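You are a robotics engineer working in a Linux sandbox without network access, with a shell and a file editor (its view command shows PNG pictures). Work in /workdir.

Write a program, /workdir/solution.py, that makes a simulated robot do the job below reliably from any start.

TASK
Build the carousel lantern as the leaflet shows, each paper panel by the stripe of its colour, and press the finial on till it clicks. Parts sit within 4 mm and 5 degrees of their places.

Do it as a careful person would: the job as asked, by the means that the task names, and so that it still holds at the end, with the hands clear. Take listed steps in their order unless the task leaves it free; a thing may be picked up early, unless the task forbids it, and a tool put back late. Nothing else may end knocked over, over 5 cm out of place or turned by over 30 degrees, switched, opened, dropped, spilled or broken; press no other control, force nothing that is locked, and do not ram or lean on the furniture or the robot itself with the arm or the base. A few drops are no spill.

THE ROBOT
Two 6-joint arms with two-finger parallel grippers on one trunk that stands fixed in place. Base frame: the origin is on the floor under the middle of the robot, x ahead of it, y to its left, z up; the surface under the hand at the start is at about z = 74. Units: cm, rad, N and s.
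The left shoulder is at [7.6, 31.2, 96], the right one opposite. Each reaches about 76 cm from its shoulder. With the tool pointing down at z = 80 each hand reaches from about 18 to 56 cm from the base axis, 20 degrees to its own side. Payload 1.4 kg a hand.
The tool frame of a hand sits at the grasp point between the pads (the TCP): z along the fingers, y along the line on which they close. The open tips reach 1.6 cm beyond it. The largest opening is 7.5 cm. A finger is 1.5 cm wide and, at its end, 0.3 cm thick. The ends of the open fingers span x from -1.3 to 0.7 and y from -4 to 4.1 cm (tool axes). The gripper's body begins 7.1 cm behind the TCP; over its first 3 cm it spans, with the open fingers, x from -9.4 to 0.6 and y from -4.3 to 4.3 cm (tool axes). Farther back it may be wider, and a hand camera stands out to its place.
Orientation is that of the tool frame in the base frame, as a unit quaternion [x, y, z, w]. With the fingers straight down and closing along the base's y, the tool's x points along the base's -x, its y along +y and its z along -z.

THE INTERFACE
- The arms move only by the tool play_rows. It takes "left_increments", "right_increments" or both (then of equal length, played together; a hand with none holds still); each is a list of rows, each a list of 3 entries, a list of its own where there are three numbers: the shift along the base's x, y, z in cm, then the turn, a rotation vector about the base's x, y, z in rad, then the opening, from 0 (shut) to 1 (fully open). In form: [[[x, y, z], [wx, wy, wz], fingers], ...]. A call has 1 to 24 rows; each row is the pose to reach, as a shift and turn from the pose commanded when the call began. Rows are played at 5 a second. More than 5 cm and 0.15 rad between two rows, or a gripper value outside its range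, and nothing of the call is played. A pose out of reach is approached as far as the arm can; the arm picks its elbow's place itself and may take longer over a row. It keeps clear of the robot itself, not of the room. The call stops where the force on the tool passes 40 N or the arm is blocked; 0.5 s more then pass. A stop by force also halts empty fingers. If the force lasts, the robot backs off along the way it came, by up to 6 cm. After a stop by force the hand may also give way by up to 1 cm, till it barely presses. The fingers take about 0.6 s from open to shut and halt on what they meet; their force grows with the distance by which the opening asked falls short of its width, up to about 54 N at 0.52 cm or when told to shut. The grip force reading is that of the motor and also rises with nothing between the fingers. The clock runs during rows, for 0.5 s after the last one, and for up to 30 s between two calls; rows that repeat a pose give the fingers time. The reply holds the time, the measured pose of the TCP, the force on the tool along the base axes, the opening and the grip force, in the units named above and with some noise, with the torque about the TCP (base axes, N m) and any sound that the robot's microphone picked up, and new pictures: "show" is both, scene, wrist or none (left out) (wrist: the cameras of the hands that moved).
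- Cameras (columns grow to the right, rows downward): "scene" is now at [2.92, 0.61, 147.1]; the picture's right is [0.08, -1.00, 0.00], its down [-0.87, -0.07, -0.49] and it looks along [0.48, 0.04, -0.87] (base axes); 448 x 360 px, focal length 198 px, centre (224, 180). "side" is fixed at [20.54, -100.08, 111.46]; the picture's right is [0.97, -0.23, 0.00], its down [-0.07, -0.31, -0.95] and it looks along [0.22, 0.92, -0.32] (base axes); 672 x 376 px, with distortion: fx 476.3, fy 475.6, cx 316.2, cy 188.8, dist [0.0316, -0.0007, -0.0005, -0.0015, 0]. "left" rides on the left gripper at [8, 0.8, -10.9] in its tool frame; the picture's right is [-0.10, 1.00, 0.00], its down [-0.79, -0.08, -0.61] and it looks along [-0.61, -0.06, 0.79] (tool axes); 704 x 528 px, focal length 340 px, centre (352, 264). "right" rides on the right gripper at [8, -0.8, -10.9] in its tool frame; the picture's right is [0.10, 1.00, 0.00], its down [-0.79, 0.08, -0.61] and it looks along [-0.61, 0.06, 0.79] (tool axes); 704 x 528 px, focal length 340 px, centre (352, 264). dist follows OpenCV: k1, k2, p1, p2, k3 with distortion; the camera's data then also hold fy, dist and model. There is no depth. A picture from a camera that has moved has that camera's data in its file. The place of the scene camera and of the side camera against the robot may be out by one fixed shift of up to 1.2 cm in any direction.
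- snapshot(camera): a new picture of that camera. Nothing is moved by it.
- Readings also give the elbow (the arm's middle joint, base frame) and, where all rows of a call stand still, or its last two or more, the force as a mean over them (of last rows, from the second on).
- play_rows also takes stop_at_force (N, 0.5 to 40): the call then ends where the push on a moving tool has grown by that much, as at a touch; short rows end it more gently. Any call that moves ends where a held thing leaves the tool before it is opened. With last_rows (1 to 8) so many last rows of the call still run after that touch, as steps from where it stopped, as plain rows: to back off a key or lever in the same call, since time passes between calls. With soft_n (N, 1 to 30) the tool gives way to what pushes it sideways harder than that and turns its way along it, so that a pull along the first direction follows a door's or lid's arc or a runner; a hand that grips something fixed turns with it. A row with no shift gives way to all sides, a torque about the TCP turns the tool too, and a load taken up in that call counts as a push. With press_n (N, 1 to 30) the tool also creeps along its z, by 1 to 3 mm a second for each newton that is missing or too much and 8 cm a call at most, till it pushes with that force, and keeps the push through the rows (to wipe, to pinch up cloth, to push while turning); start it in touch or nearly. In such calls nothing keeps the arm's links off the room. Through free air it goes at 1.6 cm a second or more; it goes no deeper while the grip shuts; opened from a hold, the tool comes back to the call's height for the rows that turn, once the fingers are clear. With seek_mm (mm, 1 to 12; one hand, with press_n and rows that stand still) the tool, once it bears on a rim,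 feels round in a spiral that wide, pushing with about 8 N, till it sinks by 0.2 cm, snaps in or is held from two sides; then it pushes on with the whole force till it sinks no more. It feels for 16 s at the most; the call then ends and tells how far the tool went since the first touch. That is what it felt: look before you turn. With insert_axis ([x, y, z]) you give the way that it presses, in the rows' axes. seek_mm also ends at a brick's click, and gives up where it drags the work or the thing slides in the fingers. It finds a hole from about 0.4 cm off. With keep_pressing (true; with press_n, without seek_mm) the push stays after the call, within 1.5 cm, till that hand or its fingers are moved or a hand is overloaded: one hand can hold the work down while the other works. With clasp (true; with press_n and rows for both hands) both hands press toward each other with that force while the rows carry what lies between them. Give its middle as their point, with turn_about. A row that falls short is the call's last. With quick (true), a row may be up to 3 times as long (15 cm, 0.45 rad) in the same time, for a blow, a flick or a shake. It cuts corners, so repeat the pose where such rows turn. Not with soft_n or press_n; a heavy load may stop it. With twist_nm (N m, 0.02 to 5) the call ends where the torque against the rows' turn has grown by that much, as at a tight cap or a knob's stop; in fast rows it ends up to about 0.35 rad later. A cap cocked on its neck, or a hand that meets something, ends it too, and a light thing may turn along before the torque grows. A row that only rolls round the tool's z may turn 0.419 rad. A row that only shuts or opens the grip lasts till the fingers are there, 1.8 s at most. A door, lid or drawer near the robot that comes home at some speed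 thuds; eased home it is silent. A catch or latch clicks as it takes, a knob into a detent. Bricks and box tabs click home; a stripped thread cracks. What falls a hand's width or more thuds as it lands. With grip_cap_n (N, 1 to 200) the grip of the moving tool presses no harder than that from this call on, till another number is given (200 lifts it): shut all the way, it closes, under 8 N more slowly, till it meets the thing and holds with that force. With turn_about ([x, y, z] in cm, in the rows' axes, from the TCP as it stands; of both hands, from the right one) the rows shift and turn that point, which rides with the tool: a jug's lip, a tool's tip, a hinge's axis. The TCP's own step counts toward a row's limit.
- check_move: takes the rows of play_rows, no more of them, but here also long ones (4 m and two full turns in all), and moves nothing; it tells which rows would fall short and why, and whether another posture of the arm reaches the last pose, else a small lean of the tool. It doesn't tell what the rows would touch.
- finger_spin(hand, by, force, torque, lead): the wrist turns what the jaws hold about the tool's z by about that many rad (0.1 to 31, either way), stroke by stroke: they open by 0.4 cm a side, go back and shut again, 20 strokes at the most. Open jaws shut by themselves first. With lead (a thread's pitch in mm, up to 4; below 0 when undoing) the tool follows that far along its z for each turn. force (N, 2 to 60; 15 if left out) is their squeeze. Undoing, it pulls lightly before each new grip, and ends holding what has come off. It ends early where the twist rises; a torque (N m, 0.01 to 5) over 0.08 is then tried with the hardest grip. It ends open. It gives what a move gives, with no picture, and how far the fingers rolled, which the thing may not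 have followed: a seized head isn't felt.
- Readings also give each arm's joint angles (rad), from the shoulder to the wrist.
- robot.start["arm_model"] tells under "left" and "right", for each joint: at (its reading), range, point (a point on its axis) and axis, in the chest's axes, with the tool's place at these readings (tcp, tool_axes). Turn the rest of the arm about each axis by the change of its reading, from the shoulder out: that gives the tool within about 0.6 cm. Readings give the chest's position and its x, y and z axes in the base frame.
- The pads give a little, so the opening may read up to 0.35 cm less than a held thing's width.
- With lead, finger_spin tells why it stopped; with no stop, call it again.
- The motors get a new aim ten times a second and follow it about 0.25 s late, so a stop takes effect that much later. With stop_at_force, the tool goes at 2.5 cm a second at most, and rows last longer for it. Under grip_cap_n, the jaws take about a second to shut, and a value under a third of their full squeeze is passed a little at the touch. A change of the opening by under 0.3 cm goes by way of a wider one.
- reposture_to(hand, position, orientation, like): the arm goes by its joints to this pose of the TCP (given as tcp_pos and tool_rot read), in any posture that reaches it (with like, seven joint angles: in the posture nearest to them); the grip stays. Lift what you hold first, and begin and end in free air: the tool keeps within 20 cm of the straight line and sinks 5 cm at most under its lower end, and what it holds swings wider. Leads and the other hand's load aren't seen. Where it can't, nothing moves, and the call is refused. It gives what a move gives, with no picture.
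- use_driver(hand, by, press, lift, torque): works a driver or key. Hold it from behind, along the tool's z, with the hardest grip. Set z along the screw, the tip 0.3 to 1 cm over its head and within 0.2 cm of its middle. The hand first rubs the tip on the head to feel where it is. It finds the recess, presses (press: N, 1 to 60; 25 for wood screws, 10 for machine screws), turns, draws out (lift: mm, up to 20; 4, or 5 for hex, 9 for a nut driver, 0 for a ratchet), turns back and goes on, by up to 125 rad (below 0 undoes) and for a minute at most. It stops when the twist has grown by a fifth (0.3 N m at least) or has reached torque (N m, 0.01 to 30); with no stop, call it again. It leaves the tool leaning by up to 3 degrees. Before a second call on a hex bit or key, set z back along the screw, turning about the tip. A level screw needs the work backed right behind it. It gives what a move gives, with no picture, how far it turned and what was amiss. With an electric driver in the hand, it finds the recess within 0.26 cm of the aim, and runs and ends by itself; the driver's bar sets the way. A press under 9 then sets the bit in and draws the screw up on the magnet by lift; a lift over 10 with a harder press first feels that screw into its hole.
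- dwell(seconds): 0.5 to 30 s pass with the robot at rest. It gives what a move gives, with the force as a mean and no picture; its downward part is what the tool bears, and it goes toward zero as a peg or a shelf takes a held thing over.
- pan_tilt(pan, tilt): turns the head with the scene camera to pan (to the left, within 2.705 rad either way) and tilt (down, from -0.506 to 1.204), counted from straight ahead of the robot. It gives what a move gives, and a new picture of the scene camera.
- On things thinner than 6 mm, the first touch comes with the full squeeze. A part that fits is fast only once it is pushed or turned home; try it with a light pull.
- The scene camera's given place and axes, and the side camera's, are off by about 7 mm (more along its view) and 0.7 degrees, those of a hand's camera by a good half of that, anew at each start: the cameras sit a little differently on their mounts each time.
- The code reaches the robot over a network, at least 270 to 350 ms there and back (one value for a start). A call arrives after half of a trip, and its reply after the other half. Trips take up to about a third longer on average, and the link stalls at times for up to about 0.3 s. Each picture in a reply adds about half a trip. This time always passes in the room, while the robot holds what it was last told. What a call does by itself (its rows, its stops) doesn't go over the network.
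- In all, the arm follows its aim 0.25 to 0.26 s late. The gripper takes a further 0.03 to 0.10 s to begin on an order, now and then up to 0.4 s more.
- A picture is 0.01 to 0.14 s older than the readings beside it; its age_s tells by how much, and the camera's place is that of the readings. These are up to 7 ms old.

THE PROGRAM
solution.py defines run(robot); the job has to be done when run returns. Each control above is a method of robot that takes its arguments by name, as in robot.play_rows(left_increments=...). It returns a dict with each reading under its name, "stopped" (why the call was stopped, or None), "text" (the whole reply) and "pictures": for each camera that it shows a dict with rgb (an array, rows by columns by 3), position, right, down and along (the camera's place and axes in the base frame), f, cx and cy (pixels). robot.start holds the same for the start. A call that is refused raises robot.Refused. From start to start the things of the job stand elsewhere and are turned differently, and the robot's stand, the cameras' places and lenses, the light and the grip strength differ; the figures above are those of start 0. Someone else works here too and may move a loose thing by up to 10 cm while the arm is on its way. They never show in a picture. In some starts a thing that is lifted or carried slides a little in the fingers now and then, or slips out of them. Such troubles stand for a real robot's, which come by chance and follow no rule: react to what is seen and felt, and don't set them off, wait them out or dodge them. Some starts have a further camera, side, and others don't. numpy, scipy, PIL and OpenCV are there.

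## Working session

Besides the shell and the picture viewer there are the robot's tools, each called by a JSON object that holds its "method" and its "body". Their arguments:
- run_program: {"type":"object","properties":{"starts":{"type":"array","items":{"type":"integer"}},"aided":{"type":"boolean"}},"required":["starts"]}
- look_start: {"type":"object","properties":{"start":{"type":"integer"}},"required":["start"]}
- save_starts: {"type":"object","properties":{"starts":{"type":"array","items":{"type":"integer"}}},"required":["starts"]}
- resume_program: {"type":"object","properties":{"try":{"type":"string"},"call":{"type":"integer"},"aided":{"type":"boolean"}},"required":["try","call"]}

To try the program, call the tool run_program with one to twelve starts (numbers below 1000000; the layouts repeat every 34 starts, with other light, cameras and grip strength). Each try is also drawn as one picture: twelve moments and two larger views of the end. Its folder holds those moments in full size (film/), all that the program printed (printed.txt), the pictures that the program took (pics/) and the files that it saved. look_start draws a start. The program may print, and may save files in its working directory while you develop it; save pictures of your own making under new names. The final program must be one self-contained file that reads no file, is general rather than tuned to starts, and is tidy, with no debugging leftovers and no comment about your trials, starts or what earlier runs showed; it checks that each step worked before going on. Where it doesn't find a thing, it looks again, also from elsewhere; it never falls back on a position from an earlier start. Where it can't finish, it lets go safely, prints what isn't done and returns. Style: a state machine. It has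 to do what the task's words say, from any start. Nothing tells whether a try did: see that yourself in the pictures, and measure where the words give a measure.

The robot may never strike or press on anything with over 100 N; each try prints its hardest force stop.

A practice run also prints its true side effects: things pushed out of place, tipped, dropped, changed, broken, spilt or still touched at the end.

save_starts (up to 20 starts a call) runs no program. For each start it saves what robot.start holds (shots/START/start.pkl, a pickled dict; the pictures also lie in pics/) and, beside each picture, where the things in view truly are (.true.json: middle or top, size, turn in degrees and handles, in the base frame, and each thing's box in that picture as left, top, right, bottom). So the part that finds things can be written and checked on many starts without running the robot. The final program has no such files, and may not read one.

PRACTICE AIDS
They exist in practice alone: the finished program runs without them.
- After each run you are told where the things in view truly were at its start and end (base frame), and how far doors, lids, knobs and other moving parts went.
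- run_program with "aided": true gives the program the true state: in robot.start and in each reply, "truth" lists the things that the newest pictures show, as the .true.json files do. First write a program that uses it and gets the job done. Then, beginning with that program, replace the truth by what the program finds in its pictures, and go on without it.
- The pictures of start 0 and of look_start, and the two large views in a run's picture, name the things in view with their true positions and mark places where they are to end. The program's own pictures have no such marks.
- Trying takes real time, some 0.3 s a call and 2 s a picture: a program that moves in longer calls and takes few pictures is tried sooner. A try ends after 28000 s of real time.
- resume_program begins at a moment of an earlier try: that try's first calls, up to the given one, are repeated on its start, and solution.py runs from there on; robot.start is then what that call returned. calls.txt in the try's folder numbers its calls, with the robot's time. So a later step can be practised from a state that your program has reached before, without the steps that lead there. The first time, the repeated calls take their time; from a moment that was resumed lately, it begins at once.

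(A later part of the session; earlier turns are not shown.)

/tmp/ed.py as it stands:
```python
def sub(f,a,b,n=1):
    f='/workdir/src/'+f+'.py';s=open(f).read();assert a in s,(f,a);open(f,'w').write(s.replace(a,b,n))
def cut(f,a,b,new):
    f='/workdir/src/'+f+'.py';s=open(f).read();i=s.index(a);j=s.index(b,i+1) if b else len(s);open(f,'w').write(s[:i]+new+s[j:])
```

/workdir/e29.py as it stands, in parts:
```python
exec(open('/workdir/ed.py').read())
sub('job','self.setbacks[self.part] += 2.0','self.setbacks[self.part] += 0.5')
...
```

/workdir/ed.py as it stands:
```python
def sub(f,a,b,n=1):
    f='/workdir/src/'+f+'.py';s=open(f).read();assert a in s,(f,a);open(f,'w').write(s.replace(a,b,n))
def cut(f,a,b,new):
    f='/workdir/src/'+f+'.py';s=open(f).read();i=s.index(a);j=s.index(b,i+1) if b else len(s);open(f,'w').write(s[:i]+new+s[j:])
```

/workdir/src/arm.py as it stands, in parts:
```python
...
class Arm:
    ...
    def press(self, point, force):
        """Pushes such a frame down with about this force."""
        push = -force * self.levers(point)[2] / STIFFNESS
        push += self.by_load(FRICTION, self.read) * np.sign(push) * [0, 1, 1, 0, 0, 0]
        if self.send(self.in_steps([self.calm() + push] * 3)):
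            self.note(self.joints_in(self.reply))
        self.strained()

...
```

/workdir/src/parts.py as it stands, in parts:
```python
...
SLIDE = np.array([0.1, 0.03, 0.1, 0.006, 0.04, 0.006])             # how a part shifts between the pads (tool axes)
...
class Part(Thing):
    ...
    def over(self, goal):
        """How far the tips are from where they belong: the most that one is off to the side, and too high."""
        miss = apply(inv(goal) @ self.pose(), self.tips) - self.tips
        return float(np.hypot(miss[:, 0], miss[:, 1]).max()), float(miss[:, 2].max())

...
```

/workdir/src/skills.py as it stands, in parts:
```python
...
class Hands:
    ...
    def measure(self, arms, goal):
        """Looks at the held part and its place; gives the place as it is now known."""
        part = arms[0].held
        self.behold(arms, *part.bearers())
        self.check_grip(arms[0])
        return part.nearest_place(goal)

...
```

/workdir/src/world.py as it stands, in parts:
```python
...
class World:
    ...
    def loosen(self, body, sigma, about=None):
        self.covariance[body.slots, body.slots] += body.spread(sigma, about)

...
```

```bash
cd /workdir && cat src/skills.py
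```

```text
# ---------------------------------------------------------------- what the hands can do

ON_PART = np.array([0.2, 0.1, 0.15, 0.03, 0.05, 0.04])      # how well the open fingers are set, in the tool's axes
SQUEEZE = (0.06, 0.12, 0.06, 0.02, 0.02, 0.02)              # how a part shifts when the fingers shut on it
SETTLING = (0.08, 0.08, 0.15, 0.015, 0.015, 0.015)          # how a part shifts when it is let go
SWINGING = np.array([0.3, 0.3, 0.003, 1e-4, 1e-4, 0.06])    # how a thing strays when it is dragged by a handle
PULLS, WEIGHT = {"base": 6.5, "rack": 5.0}, 3.0             # the forces on such a handle: along, and down to keep it in
CLEAR = 0.6             # the height over a rim at which a part is lined up
GLANCE = 9.0            # this far from its goal a hand looks whether all is still as it was
MOVED = 0.8             # a thing that is off by more has been moved
VAGUE = 0.035           # a part whose tips are less sure than this is viewed from another side
LEAN, LEAN_BACK = 0.1, 0.26


class Trouble(Exception):
    """A step did not work out."""


class Changed(Trouble):
    """Things are not as they were when the step was planned."""


class Hands:
    """Moving, looking, taking and putting."""

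    def __init__(self, kit):
        self.kit, self.rig, self.world = kit, kit.rig, kit.world

    # ---- moving

    @staticmethod
    def path(arm, q):
        """A free path to a posture, which the robot does not refuse; None if there is none."""
        for _ in range(4):
            room = Room.now(arm)
            way = (room.route(arm.joints, q, SAFE) or room.route(arm.joints, q, TIGHT)) if room.gap(q) > -0.1 else None
            log('  path', arm.hand, way and len(way), 'gap', room.gap(q), 'from', room.gap(arm.joints))  #D
            path = way and room.paced(way)
            if path is None or arm.may_follow(path):
                return path
        return None

    def follow(self, arm, path, rest=1):
        if not arm.follow(path, rest):
            raise Trouble("the %s arm was stopped on its way" % arm.hand)
        arm.aim_anew()
        self.check_grip(arm)

    def take_view(self, arm, *wishes, **options):
        """Takes the arm's camera to the best view that it can get to; false if there is none."""
        self.spread(arm, OPEN)
        for _ in range(3):
            bars, q = len(arm.barred), best_view(arm, *wishes, **options)
            path = None if q is None else self.path(arm, q)
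            if path is not None:
                self.follow(arm, path, 2)
            if path is not None or len(arm.barred) == bars:
                break
        return path is not None

    def go(self, arm, q, is_wary=False):
        """Takes the arm to a posture by a free way; the other arm makes room if it has to."""
        path = self.path(arm, q)
        if path is None and self.rig.other(arm).held is None:
            self.rest(self.rig.other(arm))
            path = self.path(arm, q)
        if path is None:
            raise Trouble("the %s arm finds no way" % arm.hand)
        goal = arm.tool_at(q)
        far = max([0] + [k + 1 for k, point in enumerate(path) if distance(arm.tool_at(point), goal) > GLANCE])
        if is_wary and far > 2:
            self.follow(arm, path[:far])
            self.keep_watch(arm, *self.kit.loose_near(goal[:3, 3]))
            path = path[far:]
        self.follow(arm, path, 2)

    def rest(self, arm, aside=False):
        """Takes an arm up and out of the way: beside the trunk, or even out of the head's sight."""
        side = SIDE[arm.hand]
        tool = pose((13, 53 * side, 101), down(1.2 * side, 0.2)) if aside else pose((24, 38 * side, 108), down(0.0, 0.5))
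        path = self.path(arm, arm.joints_for(tool)) if distance(tool, arm.tool) > 2.0 else None
        if path is not None:
            self.follow(arm, path)

    def make_room(self, arm, *tools):
        """Sends the other arm away if it is near any of these poses."""
        partner = self.rig.other(arm)
        joints = [q for q in map(arm.joints_for, tools) if q is not None]
        if partner.held is None and any(balls_gap(arm.balls(q), partner.balls()) < 3.0 for q in joints):
            self.rest(partner)

    @staticmethod
    def withdraw(arm, opening=None):
        arm.glide([Room(arm, opening).way_out(arm.tool)], 0.9)

    def spread(self, arm, width):
        """Sets the opening of an empty hand, where there is room for that."""
        if abs(width - arm.grip) > 0.3:
            if width > arm.grip and Room(arm, width).gap(arm.joints) < 0.4:
                self.withdraw(arm, width)
            arm.fingers(width)

    def carry(self, arm, poses, step, free=False):
        """Takes the held part along straight lines through these poses."""
        if not arm.glide([T @ inv(arm.held.local) for T in poses], step, free):
            raise Trouble("the %s cannot be moved on" % arm.held.name)
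        self.check_grip(arm)

    def lift_clear(self, arm):
        """Lifts the held part straight up for as long as that gets it farther from what it stood in."""
        for _ in range(4):
            room = Room.now(arm, partner=NOBODY)
            here, options = room.gap(arm.joints), []
            for rise in (1.5, 2.5, 4.0, 5.5) if here < 0.6 else ():
                path = arm.line([shifted(arm.tool, rise * UP)], 0.5)
                if path and min(map(room.gap, path)) > here - 0.3 and room.gap(path[-1]) > max(here, 0.0) + 0.3:
                    options.append((-min(room.gap(path[-1]), SAFE), path))
            log('  lift_clear', here, [(round(-c, 2), len(p)) for c, p in options])  #D
            if not options or not arm.follow(cheapest(options)[1], free=False):
                break
        self.check_grip(arm)

    # ---- looking

    def look(self, arm, *things):
        """Measures things with the arm's camera; tells for each whether it is there, or None if it is out of sight."""
        picture = self.rig.look(arm)
        found = {thing: self.kit.spot(picture, thing) for thing in things}
        for thing in things:
            thing.misses = 0 if found[thing] else thing.misses + (found[thing] is False)
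        return found

    def check_carriers(self, rack_misses=1):
        """The rack and the base are looked for when they have been missed more often than allowed."""
        for thing, allowed in ((self.kit.rack, rack_misses), (self.kit.base, 4)):
            if thing.misses > allowed:
                thing.misses, thing.is_missed = 0, True
                raise Changed("the %s is not seen where it was" % thing.name)

    def keep_watch(self, arm, *things):
        """The same, while a plan relies on the loose things staying where they are."""
        before = {thing: thing.pose() for thing in things if thing in self.kit.loose()}
        found = self.look(arm, *things)
        for thing, T in before.items():
            if np.abs(thing.all_balls(thing.pose()) - thing.all_balls(T)).max() > MOVED:
                raise Changed("the %s has moved" % thing.name)
        self.check_carriers()
        return found

    def watch(self, arm, points, reach, wish, tools):
        """Sets the free hand's camera on the held part, out of the way of these poses of the hand that holds it."""
        watcher = self.rig.other(arm)
        joints = [q for q in map(arm.joints_for, tools) if q is not None]
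        if self.take_view(watcher, points, reach, wish, [arm.held], np.vstack([arm.balls(q) for q in joints + [arm.joints]])):
            return [watcher]
        log('NO WATCH')  #D
        self.make_room(arm, *tools)
        return []

    def watch_tips(self, arm, goal):
        """The same, to see the part go into its place, across the direction in which that is least sure."""
        part = arm.held
        tool, tips = goal @ inv(part.local), apply(goal, part.tips) + part.entry * UP
        points = np.vstack([around(tip + height * UP, 0.8) for tip in tips for height in (0.2, 2.0)])
        tools = [tool, backed_off(tool, 7.0), shifted(tool, (part.entry + HOVER) * UP)]
        return self.watch(arm, points, 18.0 + np.linalg.norm(tips[0] - tips.mean(0)), across(part.vagueness()[1]), tools)

    def view_flank(self, arm):
        """Measures the held part from the side, which the hand's own camera cannot do."""
        part, ahead = arm.held, arm.tool[:3, 1]
        points = apply(part.pose(), part.balls[::1 + len(part.balls) // 12, :3])
        self.behold([arm] + self.watch(arm, points, 24.0, lambda *way: 7.0 * (1.0 - (ray_of(*way) @ ahead) ** 2), []))

    def behold(self, arms, *things):
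        """Measures these things and the part that the first arm holds; its own camera comes last."""
        part = arms[0].held
        try:
            for arm in reversed(arms):
                part.is_watched = bool(self.keep_watch(arm, *things, part)[part])
        finally:
            part.is_watched = False

    # ---- taking

    def check_grip(self, arm):
        part = arm.held
        if part is not None and arm.opening < 0.5 * part.width:
            arm.held = None
            part.forget()
            raise Trouble("the %s has slipped out of the fingers" % part.name)

    def reach_round(self, arm, part, hold):
        """Sets the open fingers round a part that stands, lies or is held by the other hand."""
        opening, planned = part.width + part.spare, part.pose() @ hold
        things = [part.parent, part] if isinstance(part.parent, Body) else [part]
        is_passed = isinstance(part.parent, Arm)
        before = Room(arm, opening, partner=None if is_passed else NOBODY).way_out(planned)
        self.make_room(arm, planned, before)
        self.spread(arm, opening)
        self.go(arm, arm.joints_for(before), not is_passed)
        found = self.look(arm, *things)
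        self.check_carriers()
        if not any(found.values()) or (found[part] is False and not part.is_stowed):
            things[-1 if not part.is_stowed else 0].is_missed = not is_passed
            raise Trouble("the %s is not seen where it was" % part.name)
        tool = part.pose() @ hold
        if distance(tool, planned) > 1.5 or angle(tool, planned) > 0.15:
            raise Changed("the %s has moved" % part.name)
        if not arm.glide([backed_off(tool, distance(before, planned) - 1.0), tool], 0.8):
            raise Trouble("the hand does not get to the " + part.name)
        self.keep_watch(arm, *things)
        arm.settle(HERE, part.pose() @ hold, ON_PART, tries=6)
        log('set', show(inv(part.pose() @ hold) @ arm.tool))  #D
        if not arm.is_at(HERE, part.pose() @ hold, 3.2 * ON_PART):
            raise Trouble("the fingers do not get round the " + part.name)

    def grip(self, arm, part, hold):
        part.bad_holds.append(part.pose() @ hold)
        try:
            self.reach_round(arm, part, hold)
        except Changed:
            part.bad_holds.pop()
            raise
        arm.fingers(0.0, part.force)
        log('grip', part.name, arm.opening, arm.reply[arm.hand + '_grasp_force'])  #D
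        if not max(0.5 * part.width, part.width - 0.45) < arm.opening < part.width + 0.3:
            raise Trouble("the fingers have missed the " + part.name)
        part.bad_holds.pop()

    def take(self, arm, part, hold):
        """Grips a part and lifts it free, or takes it over from the other hand."""
        self.grip(arm, part, hold)
        giver, lift = self.rig.other(arm), part.rise()
        is_passed = giver.held is part
        if is_passed:
            giver.fingers(part.width + part.spare)
            giver.held = None
        else:
            part.home = part.pose()
        self.world.attach(part, arm)
        arm.held, part.is_stowed = part, False
        self.world.loosen(part, SQUEEZE, arm.tool)
        self.look(arm, part)
        if is_passed:
            self.withdraw(giver)
        else:
            self.carry(arm, [shifted(part.pose(), lift * UP)], 0.5)
            self.lift_clear(arm)
        self.world.loosen(part, SLIDE, arm.tool)
        self.world.loosen(part, SQUEEZE, arm.tool)
        part.come_square(arm)
        self.look(arm, part)
        log('held', show(inv(hold) @ inv(part.local)))  #D

    def pass_on(self, giver, new_hold, meeting):
        part = giver.held
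        self.make_room(giver, meeting @ inv(part.local))
        self.go(giver, giver.joints_for(meeting @ inv(part.local)))
        self.world.loosen(part, SLIDE, giver.tool)
        self.view_flank(giver)
        self.take(self.rig.other(giver), part, new_hold)

    def drag(self, carrier, goal):
        """Slides the rack or the base over the table, by something that sits in it; small parts are laid aside first.

        Gives that handle, and whether it was seen in its place afterwards.
        """
        for part in in_the_way(carrier, goal):
            _, arm, hold, _ = picks(part)[0]
            self.take(arm, part, hold)
            self.set_down(arm, carrier.all_balls(goal))
        cost, *way = best_handle(carrier, goal)
        if cost == math.inf:
            raise Trouble("there is nothing to slide the %s by" % carrier.name)
        arm, handle, hold = way
        self.make_room(arm, goal @ handle.local @ hold)
        self.grip(arm, handle, hold)
        carrier.is_missed = True
        aim, grasp = goal @ inv(carrier.pose()) @ arm.tool, inv(arm.tool) @ handle.pose()
        ahead = unit((goal - carrier.pose())[:3, 3] * [1.0, 1.0, 0.0])
        for _ in range(3):
            start, tool = carrier.pose(), arm.tool
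            has_gone = arm.haul(aim, PULLS[carrier.name] * ahead - WEIGHT * UP)
            pivot = pose([*arm.tool[:2, 3], tool[2, 3]], rot_z(yaw_of(arm.tool @ inv(tool))))
            carrier.local = pivot @ pose(-tool[:3, 3]) @ start
            self.world.loosen(carrier, SWINGING, pivot)
            self.look(arm, carrier)
            carrier.slid = carrier.pose() @ inv(start) @ carrier.slid
            short = ahead @ (goal - carrier.pose())[:3, 3]
            aim = shifted(aim, short * ahead)
            log('dragged', carrier.name, show(inv(goal) @ carrier.pose()), np.array(arm.reply[arm.hand + '_contact_force']), 'handle', (arm.tool @ grasp - handle.pose())[:3, 3], np.degrees(angle(arm.tool @ grasp, handle.pose())))  #D
            self.check_handle(arm, handle, grasp)
            if not has_gone or short < 0.6 or distance(aim, arm.tool) > 5.0:
                break
        arm.relax()
        arm.fingers(handle.width + handle.spare)
        self.withdraw(arm)
        self.world.loosen(carrier, 0.6 * SWINGING, pivot)
        is_seen = self.look(arm, carrier, handle)[handle]
        self.world.loosen(carrier, 0.6 * SWINGING, pivot)
        return handle, bool(is_seen)

    def check_handle(self, arm, handle, grasp):
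        """A handle that has come out of its hole counts as a held part from now on."""
        if handle.fits_snugly and distance(arm.tool @ grasp, handle.pose()) > 2.2:
            handle.home, handle.is_placed, handle.is_stowed = handle.pose(), False, False
            self.world.put(handle, grasp, 3 * SLIDE, arm)
            arm.held = handle
            raise Trouble("the %s has come out of its hole" % handle.name)

    # ---- putting

    def measure(self, arms, goal):
        """Looks at the held part and its place; gives the place as it is now known."""
        part = arms[0].held
        self.behold(arms, *part.bearers())
        self.check_grip(arms[0])
        return part.nearest_place(goal)

    def bring(self, arm, goal, slack):
        """Brings the held part over its place; gives the arms that see it, and the place."""
        part, hold = arm.held, inv(arm.held.local)
        low, high = (shifted(goal, height * UP) @ hold for height in part.heights(slack))
        self.make_room(arm, low, high)
        self.go(arm, arm.joints_for(high), True)
        self.world.loosen(part, SLIDE, arm.tool)
        goal = self.measure([arm], goal)
        arms = [arm] + self.watch_tips(arm, goal)
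        goal = self.measure(arms, goal)
        if distance(hold, inv(part.local)) > 0.6 or angle(hold, inv(part.local)) > 0.08:
            raise Changed("the %s has slid in the fingers" % part.name)
        return arms, goal

    def line_up(self, arms, goal, lead):
        """Sets the part's mouth on the arc that leads down to the rim of its place."""
        arm, part = arms[0], arms[0].held
        above = pose(part.entry * UP) @ lead
        self.carry(arm, [shifted(goal @ above, -CLEAR * arm.fall(part.local @ part.mouth))], 0.5, True)
        for k in range(3):
            goal = self.measure(arms, goal)
            log('  vague', 10 * part.vagueness()[0])  #D
            if k == 0 and part.vagueness()[0] > VAGUE:
                arms[1:] = self.watch_tips(arm, goal)
                goal = self.measure(arms, goal)
                log('  vague again', 10 * part.vagueness()[0])  #D
            target = part.local @ part.mouth, goal @ above @ part.mouth, part.aim, CLEAR
            log('  lined', 10 * (arm.miss(*target)[0] * part.aim)[:3], np.degrees((arm.miss(*target)[0] * part.aim)[3:]))  #D
            if arm.is_at(*target):
                break
            arm.settle(*target)
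        return goal

    def lower_in(self, arms, goal, way, offset):
        """Lowers the part on to its place's rim and on, straight or with a small search; the soft arm gives way."""
        arm, part = arms[0], arms[0].held
        goal = self.line_up(arms, goal, pose(offset))
        point, side = part.local @ part.mouth, goal[:3, 0]
        touch = arm.fall(point) * ((part.pose() @ part.mouth)[2, 3] - (goal @ part.mouth)[2, 3] - part.entry + 0.3)
        if way == "stir":
            spiral = [(0.1 + 0.02 * k) * rot_z(2.4 * k) @ side - (0.1 + 0.05 * k) * UP for k in range(10)]
            arm.feel(point, [touch, touch, *(touch + spiral), touch - UP], 0.6)
        elif way == "rock":
            swings = [0.25 * (-1) ** k * side - 0.17 * (k + 1) * UP for k in range(3)]
            arm.feel(point, [touch, touch, *(touch + swings), touch - 0.8 * UP], 0.25)
        else:
            arm.feel(point, [touch, touch - 0.6 * UP])
        return self.measure(arms, goal)

    def lean_in(self, arms, goal):
        """Dips one corner of a square tenon into its hole, then draws it into the hole's corner."""
        arm, part = arms[0], arms[0].held
        toward = unit(np.sign(goal[:3, :3].T @ (shoulder(arm.hand) - goal[:3, 3])) * [1.0, 1.0, 0.0])
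        corner = part.mouth @ pose(0.85 * toward)

        def leaning(lean, back):
            return pose(-back * toward) @ corner @ pose(turn=rot(lean * np.cross(UP, toward))) @ inv(corner)

        goal = self.line_up(arms, goal, leaning(LEAN, LEAN_BACK))
        steps = ((0.5, LEAN, LEAN_BACK), (0.6, LEAN, -0.2), (1.1, 0.5 * LEAN, -0.1))
        self.carry(arm, [goal @ pose((part.entry - depth) * UP) @ leaning(*how) for depth, *how in steps], 0.15)
        return self.measure(arms, goal)

    def can_lean(self, arm, goal):
        """Whether the arm has room to lean the held part a little toward itself."""
        part = arm.held
        axis = np.cross(UP, unit((shoulder(arm.hand) - goal[:3, 3]) * [1.0, 1.0, 0.0]))
        tool = pose(goal[:3, 3] + part.entry * UP, rot(LEAN * axis) @ goal[:3, :3]) @ inv(part.local)
        return effort(Room(arm), tool, shifted(tool, -UP), shifted(tool, UP)) < math.inf

    def lift_out(self, arm, goal, clearance):
        """Lifts the held part straight up until its tips are this far over the rim."""
        part = arm.held
        lowest = (apply(part.pose(), part.tips) - apply(goal, part.tips))[:, 2].min()
        if lowest < part.entry + clearance - 0.3:
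            rises = (part.entry + share * clearance - lowest for share in (1.0, 0.6, 0.3))
            goals = [shifted(part.pose(), rise * UP) for rise in rises]
            self.carry(arm, [next((T for T in goals if arm.line([T @ inv(part.local)], 0.4)), goals[0])], 0.4)

    def let_go(self, arm, parent):
        part = arm.held
        arm.relax()
        arm.fingers(part.width + part.spare / 2)
        self.world.attach(part, parent)
        arm.held, part.is_missed = None, parent is None
        self.world.loosen(part, SETTLING)
        self.withdraw(arm)

    def set_down(self, arm, shunned=NOBODY):
        """Lays the held part down, away from these balls, so that it can be taken again."""
        part, goal = arm.held, resting_place(arm, shunned)
        if goal is None:
            if not part.may_lie:
                raise Trouble("the %s cannot be put back" % part.name)
            self.put_down_here(arm)
            return
        hold, above = inv(part.local), shifted(goal, part.lift * UP)
        self.make_room(arm, goal @ hold, above @ hold)
        self.go(arm, arm.joints_for(above @ hold), True)
        self.keep_watch(arm, *self.kit.loose_near(goal[:3, 3]), part)
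        self.check_carriers(0)
        arm.settle(part.local, above, part.aim)
        self.carry(arm, [goal], 0.4)
        self.let_go(arm, None if part.may_lie else self.kit.rack)
        part.is_stowed = not part.may_lie

    def put_down_here(self, arm):
        """Lowers the held part straight on to whatever is under it; it is never let go from a height."""
        room, part = Room.now(arm), arm.held
        free = itertools.takewhile(lambda T: room.gap_at(T) > -0.1, (shifted(arm.tool, -0.5 * k * UP) for k in range(80)))
        goal = [arm.tool, *free][-1] @ part.local
        if moved_balls(goal, part.balls)[:, 2].min() > TABLE_Z + 4.0:
            raise Trouble("there is no room to lay the %s down" % part.name)
        self.carry(arm, [goal], 0.6)
        self.let_go(arm, None)

    def come_clear(self, arm):
        """Gets a hand out of whatever it was doing."""
        part = arm.held
        if part is not None:
            self.check_grip(arm)
            for goal in part.places():
                if np.hypot(*(part.pose() - goal)[:2, 3]) < 3.0 and tilt_of(part.pose()) < 0.4:
                    self.lift_out(arm, goal, HOVER)
            self.lift_clear(arm)
        elif arm.grip == 0.0:
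            arm.relax()
            arm.fingers(arm.opening + 2.0)
            self.withdraw(arm)
        elif Room(arm).gap(arm.joints) < SAFE - 0.3:
            self.withdraw(arm)


# ---------------------------------------------------------------- looking for things

HEAD_POSES = ((0.0, 1.05), (0.4, 0.95), (-0.4, 0.95))
BASE_VIEWS = ((34, -45, 40), (27, -85, 45), (27, -10, 35))      # distance, azimuth of the left camera, slant


class Search:
    """The looking round with the head and with the hands' cameras."""

    def __init__(self, hands):
        self.hands, self.kit, self.rig = hands, hands.kit, hands.rig

    def from_above(self, pan, tilt):
        for arm in self.rig.arms:
            self.hands.rest(arm, aside=True)
        self.rig.call("pan_tilt", pan=pan, tilt=tilt)
        return self.rig.look_from_above()

    def view(self, arm, points, reach, wish, thing):
        """Takes a picture of some points from well above the table, and measures the thing and all that is loose."""
        if not self.hands.take_view(arm, points, reach, wish, [thing], lowest=TABLE_Z + 10):
            return None, None
        picture = self.rig.look(arm)
        loose = self.kit.loose()
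        found = {other: self.kit.spot(picture, other) for other in loose + [thing] * (thing not in loose)}
        return picture, found[thing]

    def close_look(self, thing, point, wish):
        """The same, by whichever hand is nearer."""
        size = float(np.clip(np.abs(thing.balls[:, :2]).max(), 1.8, 9.0))
        for arm in sorted(self.rig.arms, key=lambda arm: -SIDE[arm.hand] * point[1]):
            if arm.held is None:
                self.hands.make_room(arm, pose(point + 12 * UP, down(0.0, 0.5)))
                picture, found = self.view(arm, around(point, size), 20.0 + 1.3 * size, wish, thing)
                if picture is not None:
                    return picture, found
        return None, None

    def make_sure(self, part, is_seen):
        """Views a placed part from more sides while it is not seen or seems to be off; tells whether it was seen."""
        outward = part.middle() - self.kit.base.pose()[:3, 3]
        facing = math.atan2(-outward[1], -outward[0]) if np.hypot(*outward[:2]) > 5.0 else 0.0
        for turn in (-0.7, 0.7):
            if not (is_seen and part.is_right()):
                self.kit.world.loosen(part, 2 * UNNOTICED)
                is_seen |= bool(self.close_look(part, part.middle(), liking(facing + turn, 45 * DEGREE, 0.5))[1])
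        return is_seen

    def overview(self):
        """Finds the big things with the head; true once the base and the rack are known."""
        kit = self.kit
        for pan, tilt in HEAD_POSES:
            picture = self.from_above(pan, tilt)
            for thing in (kit.base, kit.rack, kit.leaflet, kit.table, kit.tray, kit.frame):
                if not thing.is_known():
                    kit.discover(picture, thing)
            if all(thing.is_known() for thing in (kit.base, kit.rack, kit.table)):
                break
        return all(thing.is_known() or self.find(thing) for thing in (kit.base, kit.rack))

    def calibrate(self):
        """Each hand sees the base from three sides, which tells how far off its arm and its camera are."""
        base = self.kit.base
        for arm in self.rig.arms:
            for reach, azimuth, slant in BASE_VIEWS:
                wish = liking(azimuth * SIDE[arm.hand] * DEGREE, slant * DEGREE)
                self.view(arm, around(base.pose()[:3, 3], 8.0), reach, wish, base)
            self.hands.rest(arm)

    def read_rack(self):
        """Measures the rack and tells the panels in it apart."""
        rack = self.kit.rack
        for azimuth in (-0.3, 0.4, -0.9):
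            picture, found = self.close_look(rack, rack.pose()[:3, 3] + 3 * UP, liking(azimuth, 40 * DEGREE))
            if found:
                self.kit.sort_panels(picture)
                return True
        return False

    def leads(self, thing, chances):
        """Where to look for a thing: where it was, where the head sees colours like its own, and where it may hide."""
        rumours = [np.array(place) for _, *place in sorted(thing.rumours)[:2]]
        if thing.is_known() or thing.last_seen is not None:
            yield thing.middle() if thing.is_known() else thing.last_seen
        yield from filter(chances.is_open, rumours)
        picture = self.from_above(*HEAD_POSES[0])
        chances.rule_out(picture, 0.15)
        if self.kit.discover(picture, thing):
            yield thing.middle()
        for k, T in itertools.zip_longest(range(14), self.kit.guesses(picture, thing)[:4]):
            if T is not None and chances.is_open(thing.middle(T)):
                yield thing.middle(T)
            yield from [chances.best_spot()] * (k > 0)

    def bear_out(self, thing):
        """Views a thing from other sides until its pose is sure; false if it is not borne out."""
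        rays = [] if thing.hint is None else [thing.hint[1]]
        for slant in (30, 50, 35, 45, 25, 40):
            if not thing.is_sure():
                picture, found = self.close_look(thing, thing.middle(), unlike(rays, slant * DEGREE))
                if found is False:
                    return False
                rays += [] if picture is None else [unit(thing.middle() - picture.camera.pose()[:3, 3])]
        return thing.hint is None

    def find(self, thing):
        """Follows the leads until the thing is found; after a search in vain, the next one asks for less proof."""
        chances = Chances(self.kit, thing)
        for point in self.leads(thing, chances):
            log('find', thing.name, np.array(point))  #D
            rays = [ray for place, ray in thing.vain_looks if np.linalg.norm(place - point) < 4.0]
            picture, found = self.close_look(thing, point, unlike(rays[-3:]))
            if found and self.bear_out(thing):
                thing.misses, thing.is_missed, thing.vain_looks = 0, False, []
                return True
            if (found is not None or thing.hint) and thing.is_known() and isinstance(thing, Part):
                thing.forget()
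            chances.note_try(point)
            if picture is not None:
                chances.rule_out(picture, 0.1 ** picture.overlooks(chances.points))
                thing.vain_looks.append((point, unit(point - picture.camera.pose()[:3, 3])))
        thing.proof = max(thing.proof - 0.05, FAIR_FIT)
        return False


class Chances:
    """How likely a thing that is not found is to be at each free spot of the table."""

    def __init__(self, kit, thing):
        self.thing, self.points = thing, kit.free_spots(thing, 3.0)
        middle, radius = (kit.usual_place(thing), 34.0) if thing.last_seen is None else (thing.last_seen, 14.0)
        reach = cdist(self.points, [shoulder(hand) for hand in HANDS]).min(1)
        self.weights = 1.0 / (1.0 + (cdist(self.points, [middle])[:, 0] / radius) ** 6 + (reach / 74.0) ** 40)
        self.tried = []

    def rule_out(self, picture, factors):
        corners = np.vstack([around(point, 1.2) for point in self.points])
        seen = picture.frames(corners) & ~picture.hidden(corners, self.thing)
        self.weights *= np.where(seen.reshape(-1, 5).mean(1) > 0.7, factors, 1.0)

    def note_try(self, point):
        self.tried.append(point)
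        self.weights[np.linalg.norm(self.points - point, axis=1) < 5.0] *= 0.3

    def is_open(self, point):
        return all(np.linalg.norm(point - other) > 4.0 for other in self.tried)

    def best_spot(self):
        return self.points[(self.weights ** 0.5 * (np.exp(-np.square(cdist(self.points, self.points) / 9.0)) @ self.weights)).argmax()]
```

```bash
cd /workdir && cat src/job.py
```

```text
# ---------------------------------------------------------------- the job, as a state machine

State = enum.Enum("State", "SURVEY CHOOSE FIND MAKE_WAY TAKE PASS_ON BRING FIT SEAT CLICK RELEASE CHECK "
                           "DRAW_NEAR TIDY INSPECT RECOVER SET_DOWN GIVE_UP PARK DONE")
PATIENCE = 7.0      # the setbacks allowed for one part
SLACKS = ((0.0, 0.0), (0.05, 2.0), (0.5, 8.0), (1.0, 12.0))      # how far a placing is skimped, and the cost of that
OFFSETS = ((0, 0), (0, 0), (0, 0.15), (0, -0.15), (0.15, 0), (-0.15, 0))      # the aims of the tries at a hole


class Job:
    """Each state is a method that does one step, checks it, and gives the next state."""

    def __init__(self, robot):
        self.rig = Rig(robot)
        self.kit = Kit(self.rig)
        self.hands = Hands(self.kit)
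        self.search = Search(self.hands)
        self.part, self.sought, self.plan = None, None, None
        self.arms, self.goal, self.slack, self.tries = [], None, 0.0, 0
        self.is_surveyed, self.searched = False, set()
        self.setbacks, self.failures = collections.Counter(), 0      # for each part, and in the present hold
        self.trouble = None

    def run(self):
        state = State.SURVEY
        while state is not State.DONE:
            log('==', state.name, self.part and self.part.name, 'cpu', _time.process_time())  #D
            try:
                state = getattr(self, state.name.lower())()
            except Exception as trouble:
                log('TROUBLE', repr(trouble) if isinstance(trouble, Trouble) else _tb.format_exc())  #D
                state = self.after_trouble(state, trouble)
        self.report()

    def after_trouble(self, state, trouble):
        if state in (State.GIVE_UP, State.PARK):
            return State.PARK if state is State.GIVE_UP else State.DONE
        self.trouble = trouble
        self.setbacks[self.part] += 0.4 if isinstance(trouble, Changed) else 1.0
        self.failures += state in (State.FIT, State.SEAT, State.CLICK) and not isinstance(trouble, Changed)
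        return State.RECOVER if self.setbacks[self.part] < PATIENCE else State.GIVE_UP

    def holder(self):
        return next((arm for arm in self.rig.arms if arm.held is not None), None)

    def has_clicked(self):
        return self.part is self.kit.finial and self.rig.has_clicked

    def report(self):
        left = [part.name for part in self.kit.to_do()]
        if left:
            print("Not done: %s (%s)." % (", ".join(left), self.trouble))
        else:
            print("The lantern is built and the finial has clicked.")
        if self.rack_offset() > 4.5:
            print("Not done: the rack is not back in its place.")

    def rack_offset(self):
        """How far the robot has slid the rack from its place."""
        rack = self.kit.rack
        return distance(rack.slid @ rack.pose(), rack.pose()) if rack.is_known() else 0.0

    def slide(self, carrier, goal):
        """Drags the rack or the base, and sees that a part of the lantern which served as the handle is still in place."""
        handle, is_seen = self.hands.drag(carrier, goal)
        if handle.is_placed and not self.search.make_sure(handle, is_seen):
            handle.is_placed, handle.is_missed = False, True
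            raise Trouble("the %s is no longer in its place" % handle.name)

    # ---- getting ready

    def survey(self):
        if not self.search.overview():
            raise Trouble("the base or the rack is not found")
        self.search.calibrate()
        if not self.search.read_rack():
            self.search.find(self.kit.rack)
            raise Trouble("the rack is not seen clearly")
        self.is_surveyed = True
        return State.CHOOSE

    def choose(self):
        """Picks the next part, the hand for it and the grip."""
        kit = self.kit
        parts = kit.next_parts()
        if not parts:
            return State.TIDY
        if self.part not in parts:
            self.part = parts[0]
        missing = [thing for thing in (kit.base, kit.rack) if thing.is_missed]
        missing += [thing for thing in kit.loose() if isinstance(thing, Part) and thing not in self.searched
                    and (not thing.is_known() or thing.hint or (thing in parts and not thing.is_sure()))]
        missing += [part for part in parts if not part.is_known() or part.hint or part.is_missed]
        if missing:
            self.sought = missing[0]
            return State.FIND
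        parts = sorted(parts, key=lambda part: (part is not self.part or not self.setbacks[part], part.pose()[0, 3]))
        for part in parts:
            cost, *plan = Placing(part, part.next_places()).best_pick()
            log('pick', part.name, cost, plan and plan[0].hand)  #D
            if cost < math.inf:
                self.part, self.plan = part, plan
                return State.TAKE
        self.part = parts[0]
        return State.MAKE_WAY

    def find(self):
        self.searched.add(self.sought)
        if not self.search.find(self.sought) and (self.sought in self.kit.next_parts() or self.sought.is_missed):
            self.setbacks[self.part] += 0.5
            raise Trouble("the %s is not found" % self.sought.name)
        return State.CHOOSE if self.holder() is None else State.RECOVER

    def make_way(self):
        """No hand can do the part as things stand: the rack or the base is slid a little, or the part is laid nearer."""
        kit, part = self.kit, self.part
        if Placing(part, part.next_places()).least_cost() == math.inf:
            carrier, goal = kit.base, best_slide(kit.base, lambda: hardest_placing(kit), 5.0)
        else:
            carrier, goal = kit.rack, best_slide(kit.rack, lambda: Placing(part, part.next_places()).best_pick()[0], 8.0)
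        if goal is None:
            starts = [] if part.is_stowed else picks(part)
            if not starts:
                part.is_missed = True
                raise Trouble("no hand can bring the %s to its place" % part.name)
            self.plan = starts[0][1:3]
            return State.TAKE
        self.setbacks[part] += 0.4
        self.slide(carrier, goal)
        return State.CHOOSE if self.setbacks[part] < PATIENCE else State.GIVE_UP

    def draw_near(self):
        """With the spindle as a handle, draws the base to where all the rest can be placed."""
        goal = best_slide(self.kit.base, lambda: hardest_placing(self.kit), 5.0)
        if goal is not None:
            self.slide(self.kit.base, goal)
        return State.CHOOSE

    # ---- one part

    def take(self):
        arm, hold = self.plan
        self.failures = 0
        self.hands.take(arm, self.part, hold)
        return State.BRING

    def bring(self):
        arm, part = self.holder(), self.part
        placing, hold = Placing(part, part.next_places()), inv(part.local)
        for self.slack, risk in SLACKS:
            cost, goal = placing.direct(arm, hold, self.slack)
            if cost < math.inf:
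                break
        way = placing.best_way([(0.0, arm, hold)], (cost + risk + 4.0 * self.failures,))
        log('way', cost, way[0], len(way), 'slack', self.slack)  #D
        if len(way) > 1:
            self.plan = way[3:]
            return State.PASS_ON
        if cost == math.inf:
            return State.SET_DOWN
        self.arms, self.goal = self.hands.bring(arm, goal, self.slack)
        self.tries, self.rig.has_clicked = 0, False
        return State.FIT

    def pass_on(self):
        self.setbacks[self.part] += 0.3
        self.hands.pass_on(self.holder(), *self.plan)
        self.failures = 0
        return State.BRING if self.setbacks[self.part] < PATIENCE else State.GIVE_UP

    def fit(self):
        """One try at getting the part's tips into their place."""
        arm, part = self.arms[0], self.part
        way = part.ways_in[self.tries % len(part.ways_in)]
        if way == "lean" and self.hands.can_lean(arm, self.goal):
            self.goal = self.hands.lean_in(self.arms, self.goal)
        else:
            offset = np.array([*OFFSETS[self.tries], 0.0])
            self.goal = self.hands.lower_in(self.arms, self.goal, "stir" if way == "lean" else way, offset)
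        log('>> FIT', way, part.name, show(inv(self.goal @ pose(part.entry * UP) @ part.mouth) @ part.pose() @ part.mouth), np.array(part.over(self.goal)))  #D
        if part.is_in(self.goal) or self.has_clicked():
            return State.SEAT
        self.tries += 1
        if self.tries == len(OFFSETS):
            raise Trouble("the %s does not go into its place" % part.name)
        self.hands.lift_out(arm, self.goal, 1.2 - 0.3 * self.slack)
        self.kit.world.loosen(part, SLIDE, arm.tool)
        return State.FIT

    def seat(self):
        """Lowers the part to the bottom of its place, a few centimetres at a time."""
        arm, part = self.arms[0], self.part
        low = part.heights(self.slack)[0]
        height = part.over(self.goal)[1] - low
        aim = height - 3.2 if height > 4.0 else -0.2
        self.hands.carry(arm, [shifted(self.goal, (low + aim) * UP)], 0.5 if height > 4.0 else 0.3)
        self.goal = self.hands.measure(self.arms, self.goal)
        if part is self.kit.finial:
            return State.CLICK
        if aim < 0.0 and part.over(self.goal)[1] > low + 0.25:
            arm.press(part.local, 3.0)
            self.goal = self.hands.measure(self.arms, self.goal)
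        aside, now = part.over(self.goal)
        log('>> SEAT', part.name, show(inv(self.goal) @ part.pose()), aside, now, np.array(arm.reply[arm.hand + '_contact_force']))  #D
        if aside > 0.6 or now - low > (height - 1.0 if aim > 0.0 else 0.45):
            raise Trouble("the %s sticks on its way down" % part.name)
        return State.SEAT if aim > 0.0 else State.RELEASE

    def click(self):
        for force in (4.0, 8.0, 12.0, 17.0):
            if not self.has_clicked():
                self.arms[0].press(self.part.local, force)
        if not self.has_clicked():
            raise Trouble("the finial does not click")
        return State.RELEASE

    def release(self):
        self.hands.let_go(self.arms[0], self.kit.base)
        return State.CHECK

    def check(self):
        """Sees whether the part stays in its place with the hand away."""
        part = self.part
        is_seen = any([self.hands.look(arm, *part.bearers(), part)[part] for arm in self.arms])
        is_seen = self.search.make_sure(part, is_seen)
        log('>> CHECK', part.name, is_seen, show(inv(part.nearest_place(part.pose())) @ part.pose()))  #D
        if not self.has_clicked() and not (is_seen and part.is_right()):
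            part.is_missed = not is_seen
            raise Trouble("the %s does not sit right" % part.name)
        self.kit.fix(part)
        return State.DRAW_NEAR if part is self.kit.spindle else State.CHOOSE

    # ---- the end

    def tidy(self):
        """Slides the rack back, if it was drawn far."""
        rack, self.part = self.kit.rack, None
        if self.rack_offset() < 2.5:
            return State.INSPECT
        if not self.search.find(rack):
            raise Trouble("the rack is not found")
        home = inv(rack.slid) @ rack.pose()
        goals = [home] + [shifted(home, shift) for shift in SLIDES if np.linalg.norm(shift) < self.rack_offset() - 1.0]
        goal = next((T for T in goals if not in_the_way(rack, T) and best_handle(rack, T)[0] < math.inf), None)
        if goal is None:
            return State.INSPECT
        self.setbacks[None] += 1.0
        self.slide(rack, goal)
        return State.TIDY if self.setbacks[None] < PATIENCE else State.INSPECT

    def inspect(self):
        """A last look at the whole lantern, from both sides."""
        kit = self.kit
        parts = [part for part in kit.panels + [kit.frame, kit.finial] if part.is_placed]
        for arm in self.rig.arms:
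            wish = liking(-0.8 * SIDE[arm.hand], 60 * DEGREE)
            picture, _ = self.search.view(arm, around(kit.base.pose()[:3, 3] + 10 * UP, 8.0), 34.0, wish, kit.base)
            for part in parts if picture is not None else ():
                picture.locate(part)
            self.hands.rest(arm)
        for part in parts:
            self.search.make_sure(part, True)
            log('>> END', part.name, show(inv(part.nearest_place(part.pose())) @ part.pose()))  #D
            if not part.is_right(0.0):
                part.is_placed, self.trouble = False, "it has shifted since it was placed"
        return State.PARK

    def recover(self):
        if self.has_clicked():
            self.kit.fix(self.part)
            return State.CHOOSE if self.holder() is None else State.RELEASE
        for arm in self.rig.arms:
            self.hands.come_clear(arm)
        if not self.is_surveyed:
            return State.SURVEY
        if self.holder() is None:
            return State.CHOOSE
        self.sought = next((thing for thing in (self.kit.base, self.kit.rack) if thing.is_missed), None)
        if self.sought is not None:
            return State.FIND
        if self.failures:
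            self.search.close_look(self.kit.base, self.kit.base.pose()[:3, 3], liking(None, 50 * DEGREE))
        return State.BRING if self.holder().held is self.part else State.SET_DOWN

    def set_down(self):
        """The part is of no use in this grip: it is laid down, to be taken anew."""
        self.setbacks[self.part] += 1.0
        self.hands.set_down(self.holder())
        return State.CHOOSE if self.setbacks[self.part] < PATIENCE else State.GIVE_UP

    def give_up(self):
        """Lets go of all, as gently as can be."""
        hands = self.hands
        if self.has_clicked() and self.holder() is not None:
            hands.let_go(self.holder(), self.kit.base)
        steps = (hands.come_clear, hands.set_down, hands.put_down_here, hands.rest, hands.put_down_here)
        for arm, step in itertools.product(self.rig.arms, steps):
            if arm.held is not None or step == hands.come_clear:
                with contextlib.suppress(Trouble):
                    step(arm)
        if self.is_surveyed and self.part is not None and self.part not in (self.kit.spindle, self.kit.frame): log('SKIP', self.part.name); [s.remove(self.part) for s in self.kit.steps if self.part in s and s.__class__ is list]; self.part = None; return State.CHOOSE  #D
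        return State.PARK

    def park(self):
        for arm in self.rig.arms:
            self.hands.rest(arm)
        return State.DONE


def run(robot):
    robot = instrument(robot)  #D
    Job(robot).run()
```

```bash
cd /workdir && cat src/debug.py src/head.py; cat dry.py | head -80
```

```text
import traceback as _tb, pickle as _pk, os as _os, time as _time, zlib as _zl
_LOG=open('log.txt','a')
_T=[0.0];_N=[0]
def log(*a):
    with np.printoptions(precision=1,suppress=True,linewidth=200):
        print('%4.0f'%_T[0],*[('%.2f'%x if isinstance(x,float) else x) for x in a],file=_LOG,flush=True)
def show(T):
    return 'mm[%.1f %.1f %.1f] deg[%.1f %.1f %.1f]'%(*10*T[:3,3],*np.degrees(rotvec(T[:3,:3])))
def dump_state(rig):
    w=rig.world
    return dict(P=w.covariance.copy(),arms=[dict(errors=a.errors.copy(),read=a.read,play=a.play,opening=a.opening,aim=a.aim,more_trail=a.more_trail.copy(),drift=a.drift,lean=a.lean,grip=a.grip,held=a.held and a.held.name) for a in rig.arms],
        bodies=[(n.name,None if n.parent is None else getattr(n.parent,'name',None) or n.parent.hand,n.local,n.slots.start) for n in w.nodes if isinstance(n,Body)])
def instrument(robot):
    class Spy:
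        Refused=getattr(robot,'Refused',Exception);start=robot.start;rig=None;calls=0;truth=None
        def __getattr__(s,name):
            def f(**k):
                s.calls+=1;r=getattr(robot,name)(**k)
                if 't' in r: _T[0]=r['t']
                if name=='check_move':
                    if 'every row' not in r['text']: log('CHECKED',r['text'][:200])
                elif name=='snapshot': s.data=r['pictures'][k['camera']];s.cam=k['camera'];s.truth=r.get('truth')
                else:
                    ex=[l for l in r['text'].split('\n') if l and not l.startswith(('stops so far','left_','right_','chest','head','t:','right joints','left joints','right joints allow','left joints allow'))]
                    if ex or r.get('stopped'): log('NOTE call',s.calls,name,ex,r.get('stopped'))
                return r
            return f
    spy=Spy();init=Picture.__init__;loc=Picture.locate
    def pinit(self,world,*a):
        init(self,world,*a);_N[0]+=1;self.n=_N[0]
        open('p%03d.pkl'%self.n,'wb').write(_zl.compress(_pk.dumps(dict(cam=spy.cam,data={k:v for k,v in spy.data.items() if k!='rgb'},state=dump_state(world.arms[0].rig),rgb=spy.data['rgb'] if spy.cam=='scene' else None,call=spy.calls,truth=spy.truth)),1))
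        log('  PIC',self.n,spy.cam,'call',spy.calls)
    def ploc(self,body,*a,**k):
        M=inv(self.camera.pose())@body.pose();f=loc(self,body,*a,**k)
        if f is not None: log('    see' if f else '    MISS',body.name,'%.2f chi %.0f len %.0f sh %.2f far %.1f'%self.last,show(inv(M)@inv(self.camera.pose())@body.pose()) if f else '')
        return f
    Picture.__init__=pinit;Picture.locate=ploc
    return spy
"""Builds the carousel lantern with two soft arms.

The arms' readings are only roughly true, so the hands' cameras measure everything: the edges of known shapes are
matched in the pictures, and one Kalman filter holds the poses of all things together with the errors of both arms
and cameras. For each part, in the leaflet's order, a state machine (`Job`) chooses a hand and a grip, takes the part,
passes it to the other hand if need be, lines it up while the free hand watches from the side, feels it into its
place, lets go, and looks whether it sits right. A step that fails is backed out of and done anew.

Lengths are in cm, angles in rad, and poses are 4 x 4 matrices in the robot's base frame.
"""
# dry run of the whole job with an ideal fake robot (no pictures: all is where the truth says)
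import pickle,sys,os,json,time,numpy as np
sys.path.insert(0,'/workdir');os.chdir('/workdir');import tt
s=int(sys.argv[1]);st=pickle.load(open(f'shots/{s}/start.pkl','rb'));TH=tt.things(s)
os.makedirs('/tmp/dry',exist_ok=True);os.chdir('/tmp/dry')
for m in "geom kin shapes world vision arm plan parts choice skills job debug truth".split(): exec(compile(open(f'/workdir/src/{m}.py').read(),f'/workdir/src/{m}.py','exec'))
_LOG=open(f'log{s}.txt','w');STIFFNESS*=1000;FRICTION*=0;DROOP*=0;PULSE*=0;PULSE_GAIN[:]=1
W=[1];J=[None]
class R:
    start=st;Refused=ValueError
    def __init__(r): r.T={h:pose(st[h+'_tcp_pos'],Rotation.from_quat(st[h+'_tool_rot']).as_matrix()) for h in HANDS};r.o=dict(left=7.5,right=7.5);r.t=0;r.n=0;r.pics=0
    def rep(r):
        job=J[0];_T[0]=r.t
        d=dict(st,text='heard: snap' if job.part is job.kit.finial and job.holder() and job.kit.finial.over(job.kit.finial.places()[0])[1]<.2 and job.kit.finial.over(job.kit.finial.places()[0])[0]<1 else '',stopped=None,t=r.t)
        for h,T in r.T.items():
            q=inverse(h,T);S=SIDE[h]
            d.update({h+'_contact_force':[0,0,0],h+'_tcp_pos':T[:3,3],h+'_tool_rot':Rotation.from_matrix(T[:3,:3]).as_quat(),h+'_joint angles':[-S*q[0],q[1],0,q[2],q[3],S*q[4]+np.pi/2,S*q[5]],h+'_opening':r.o[h]})
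        return d
    def play_rows(r,**k):
        for h in r.T:
            rows=k.get(h+'_increments')
            if rows:
                C=r.T[h];P=C;assert len(rows)<=24
                for a,b,c in rows:
                    T=pose(C[:3,3]+a,rot(b)@C[:3,:3]);assert distance(P,T)<=5 and angle(P,T)<=.15,(distance(P,T),angle(P,T));P=T
                r.T[h]=T;r.o[h]=c*7.5 if c>0 else (r.o[h] if getattr(r,h,1)==0 else W[0]-.05);setattr(r,h,c);r.t+=.2*len(rows)+.85;r.n+=1
        return r.rep()
    def check_move(r,**k): return dict(text="")
    def pan_tilt(r,**k): return r.rep()
    def reposture_to(r,**k): return r.rep()
    def snapshot(r,camera):
        p=dict(st['pictures'][camera])
        if camera!='scene':
            C=r.T[camera]@camera_mount(camera);p.update(position=C[:3,3],right=C[:3,0],down=C[:3,1],along=C[:3,2])
        r.t+=.5;r.pics+=1;return dict(pictures={camera:p},text='')
_g=Hands.grip
def grip(s,arm,part,hold): W[0]=part.width;return _g(s,arm,part,hold)
Hands.grip=grip
Picture.locate=lambda *a,**k:True
Kit.spot=lambda s,p,t:t.is_known()
Kit.discover=lambda *a:False
Kit.sort_panels=lambda *a:None
Thing.is_sure=lambda s:s.is_known()
_K=Kit;rob=R();job=Job.__new__(Job);J[0]=job
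def mk(rig):
    global Kit;Kit=_K;return kit_from_truth(rig,TH)
Kit=mk;job.__init__(rob);t0=time.time();job.run()
L=open(f'log{s}.txt').read()
print(s,'sim %.0f calls %d pics %d cpu %.0f'%(rob.t,rob.n,rob.pics,time.time()-t0),'passes',L.count('== PASS'),'drags',L.count('dragged'),'nowatch',L.count('NO WATCH'),[l[13:110] for l in L.split('\n') if 'TROUBLE' in l][:8],flush=True)
```

```bash
cd /workdir && cat > e30.py <<'EOF'
exec(open('/workdir/ed.py').read())
sub('job','''            arm.press(part.local, 3.0)
            self.goal = self.hands.measure(self.arms, self.goal)
        aside, now''','''            arm.press(part.local, 3.0)
            self.goal = self.hands.measure(self.arms, self.goal)
        if part.over(self.goal)[0] > 0.6:
            self.kit.world.loosen(part, SLIDE, arm.tool)
            self.goal = self.hands.measure(self.arms, self.goal)
        aside, now''')
EOF
python e30.py; export OMP_NUM_THREADS=1 OPENBLAS_NUM_THREADS=1; (timeout 500 python dry.py 30 > /tmp/d30.txt 2>&1 &) ; timeout 500 python dry.py 24; sleep 20; cat /tmp/d30.txt
```

```text
The lantern is built and the finial has clicked.
24 sim 1008 calls 339 pics 334 cpu 178 passes 3 drags 3 nowatch 0 []
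The lantern is built and the finial has clicked.
30 sim 946 calls 326 pics 330 cpu 141 passes 2 drags 3 nowatch 0 []
```

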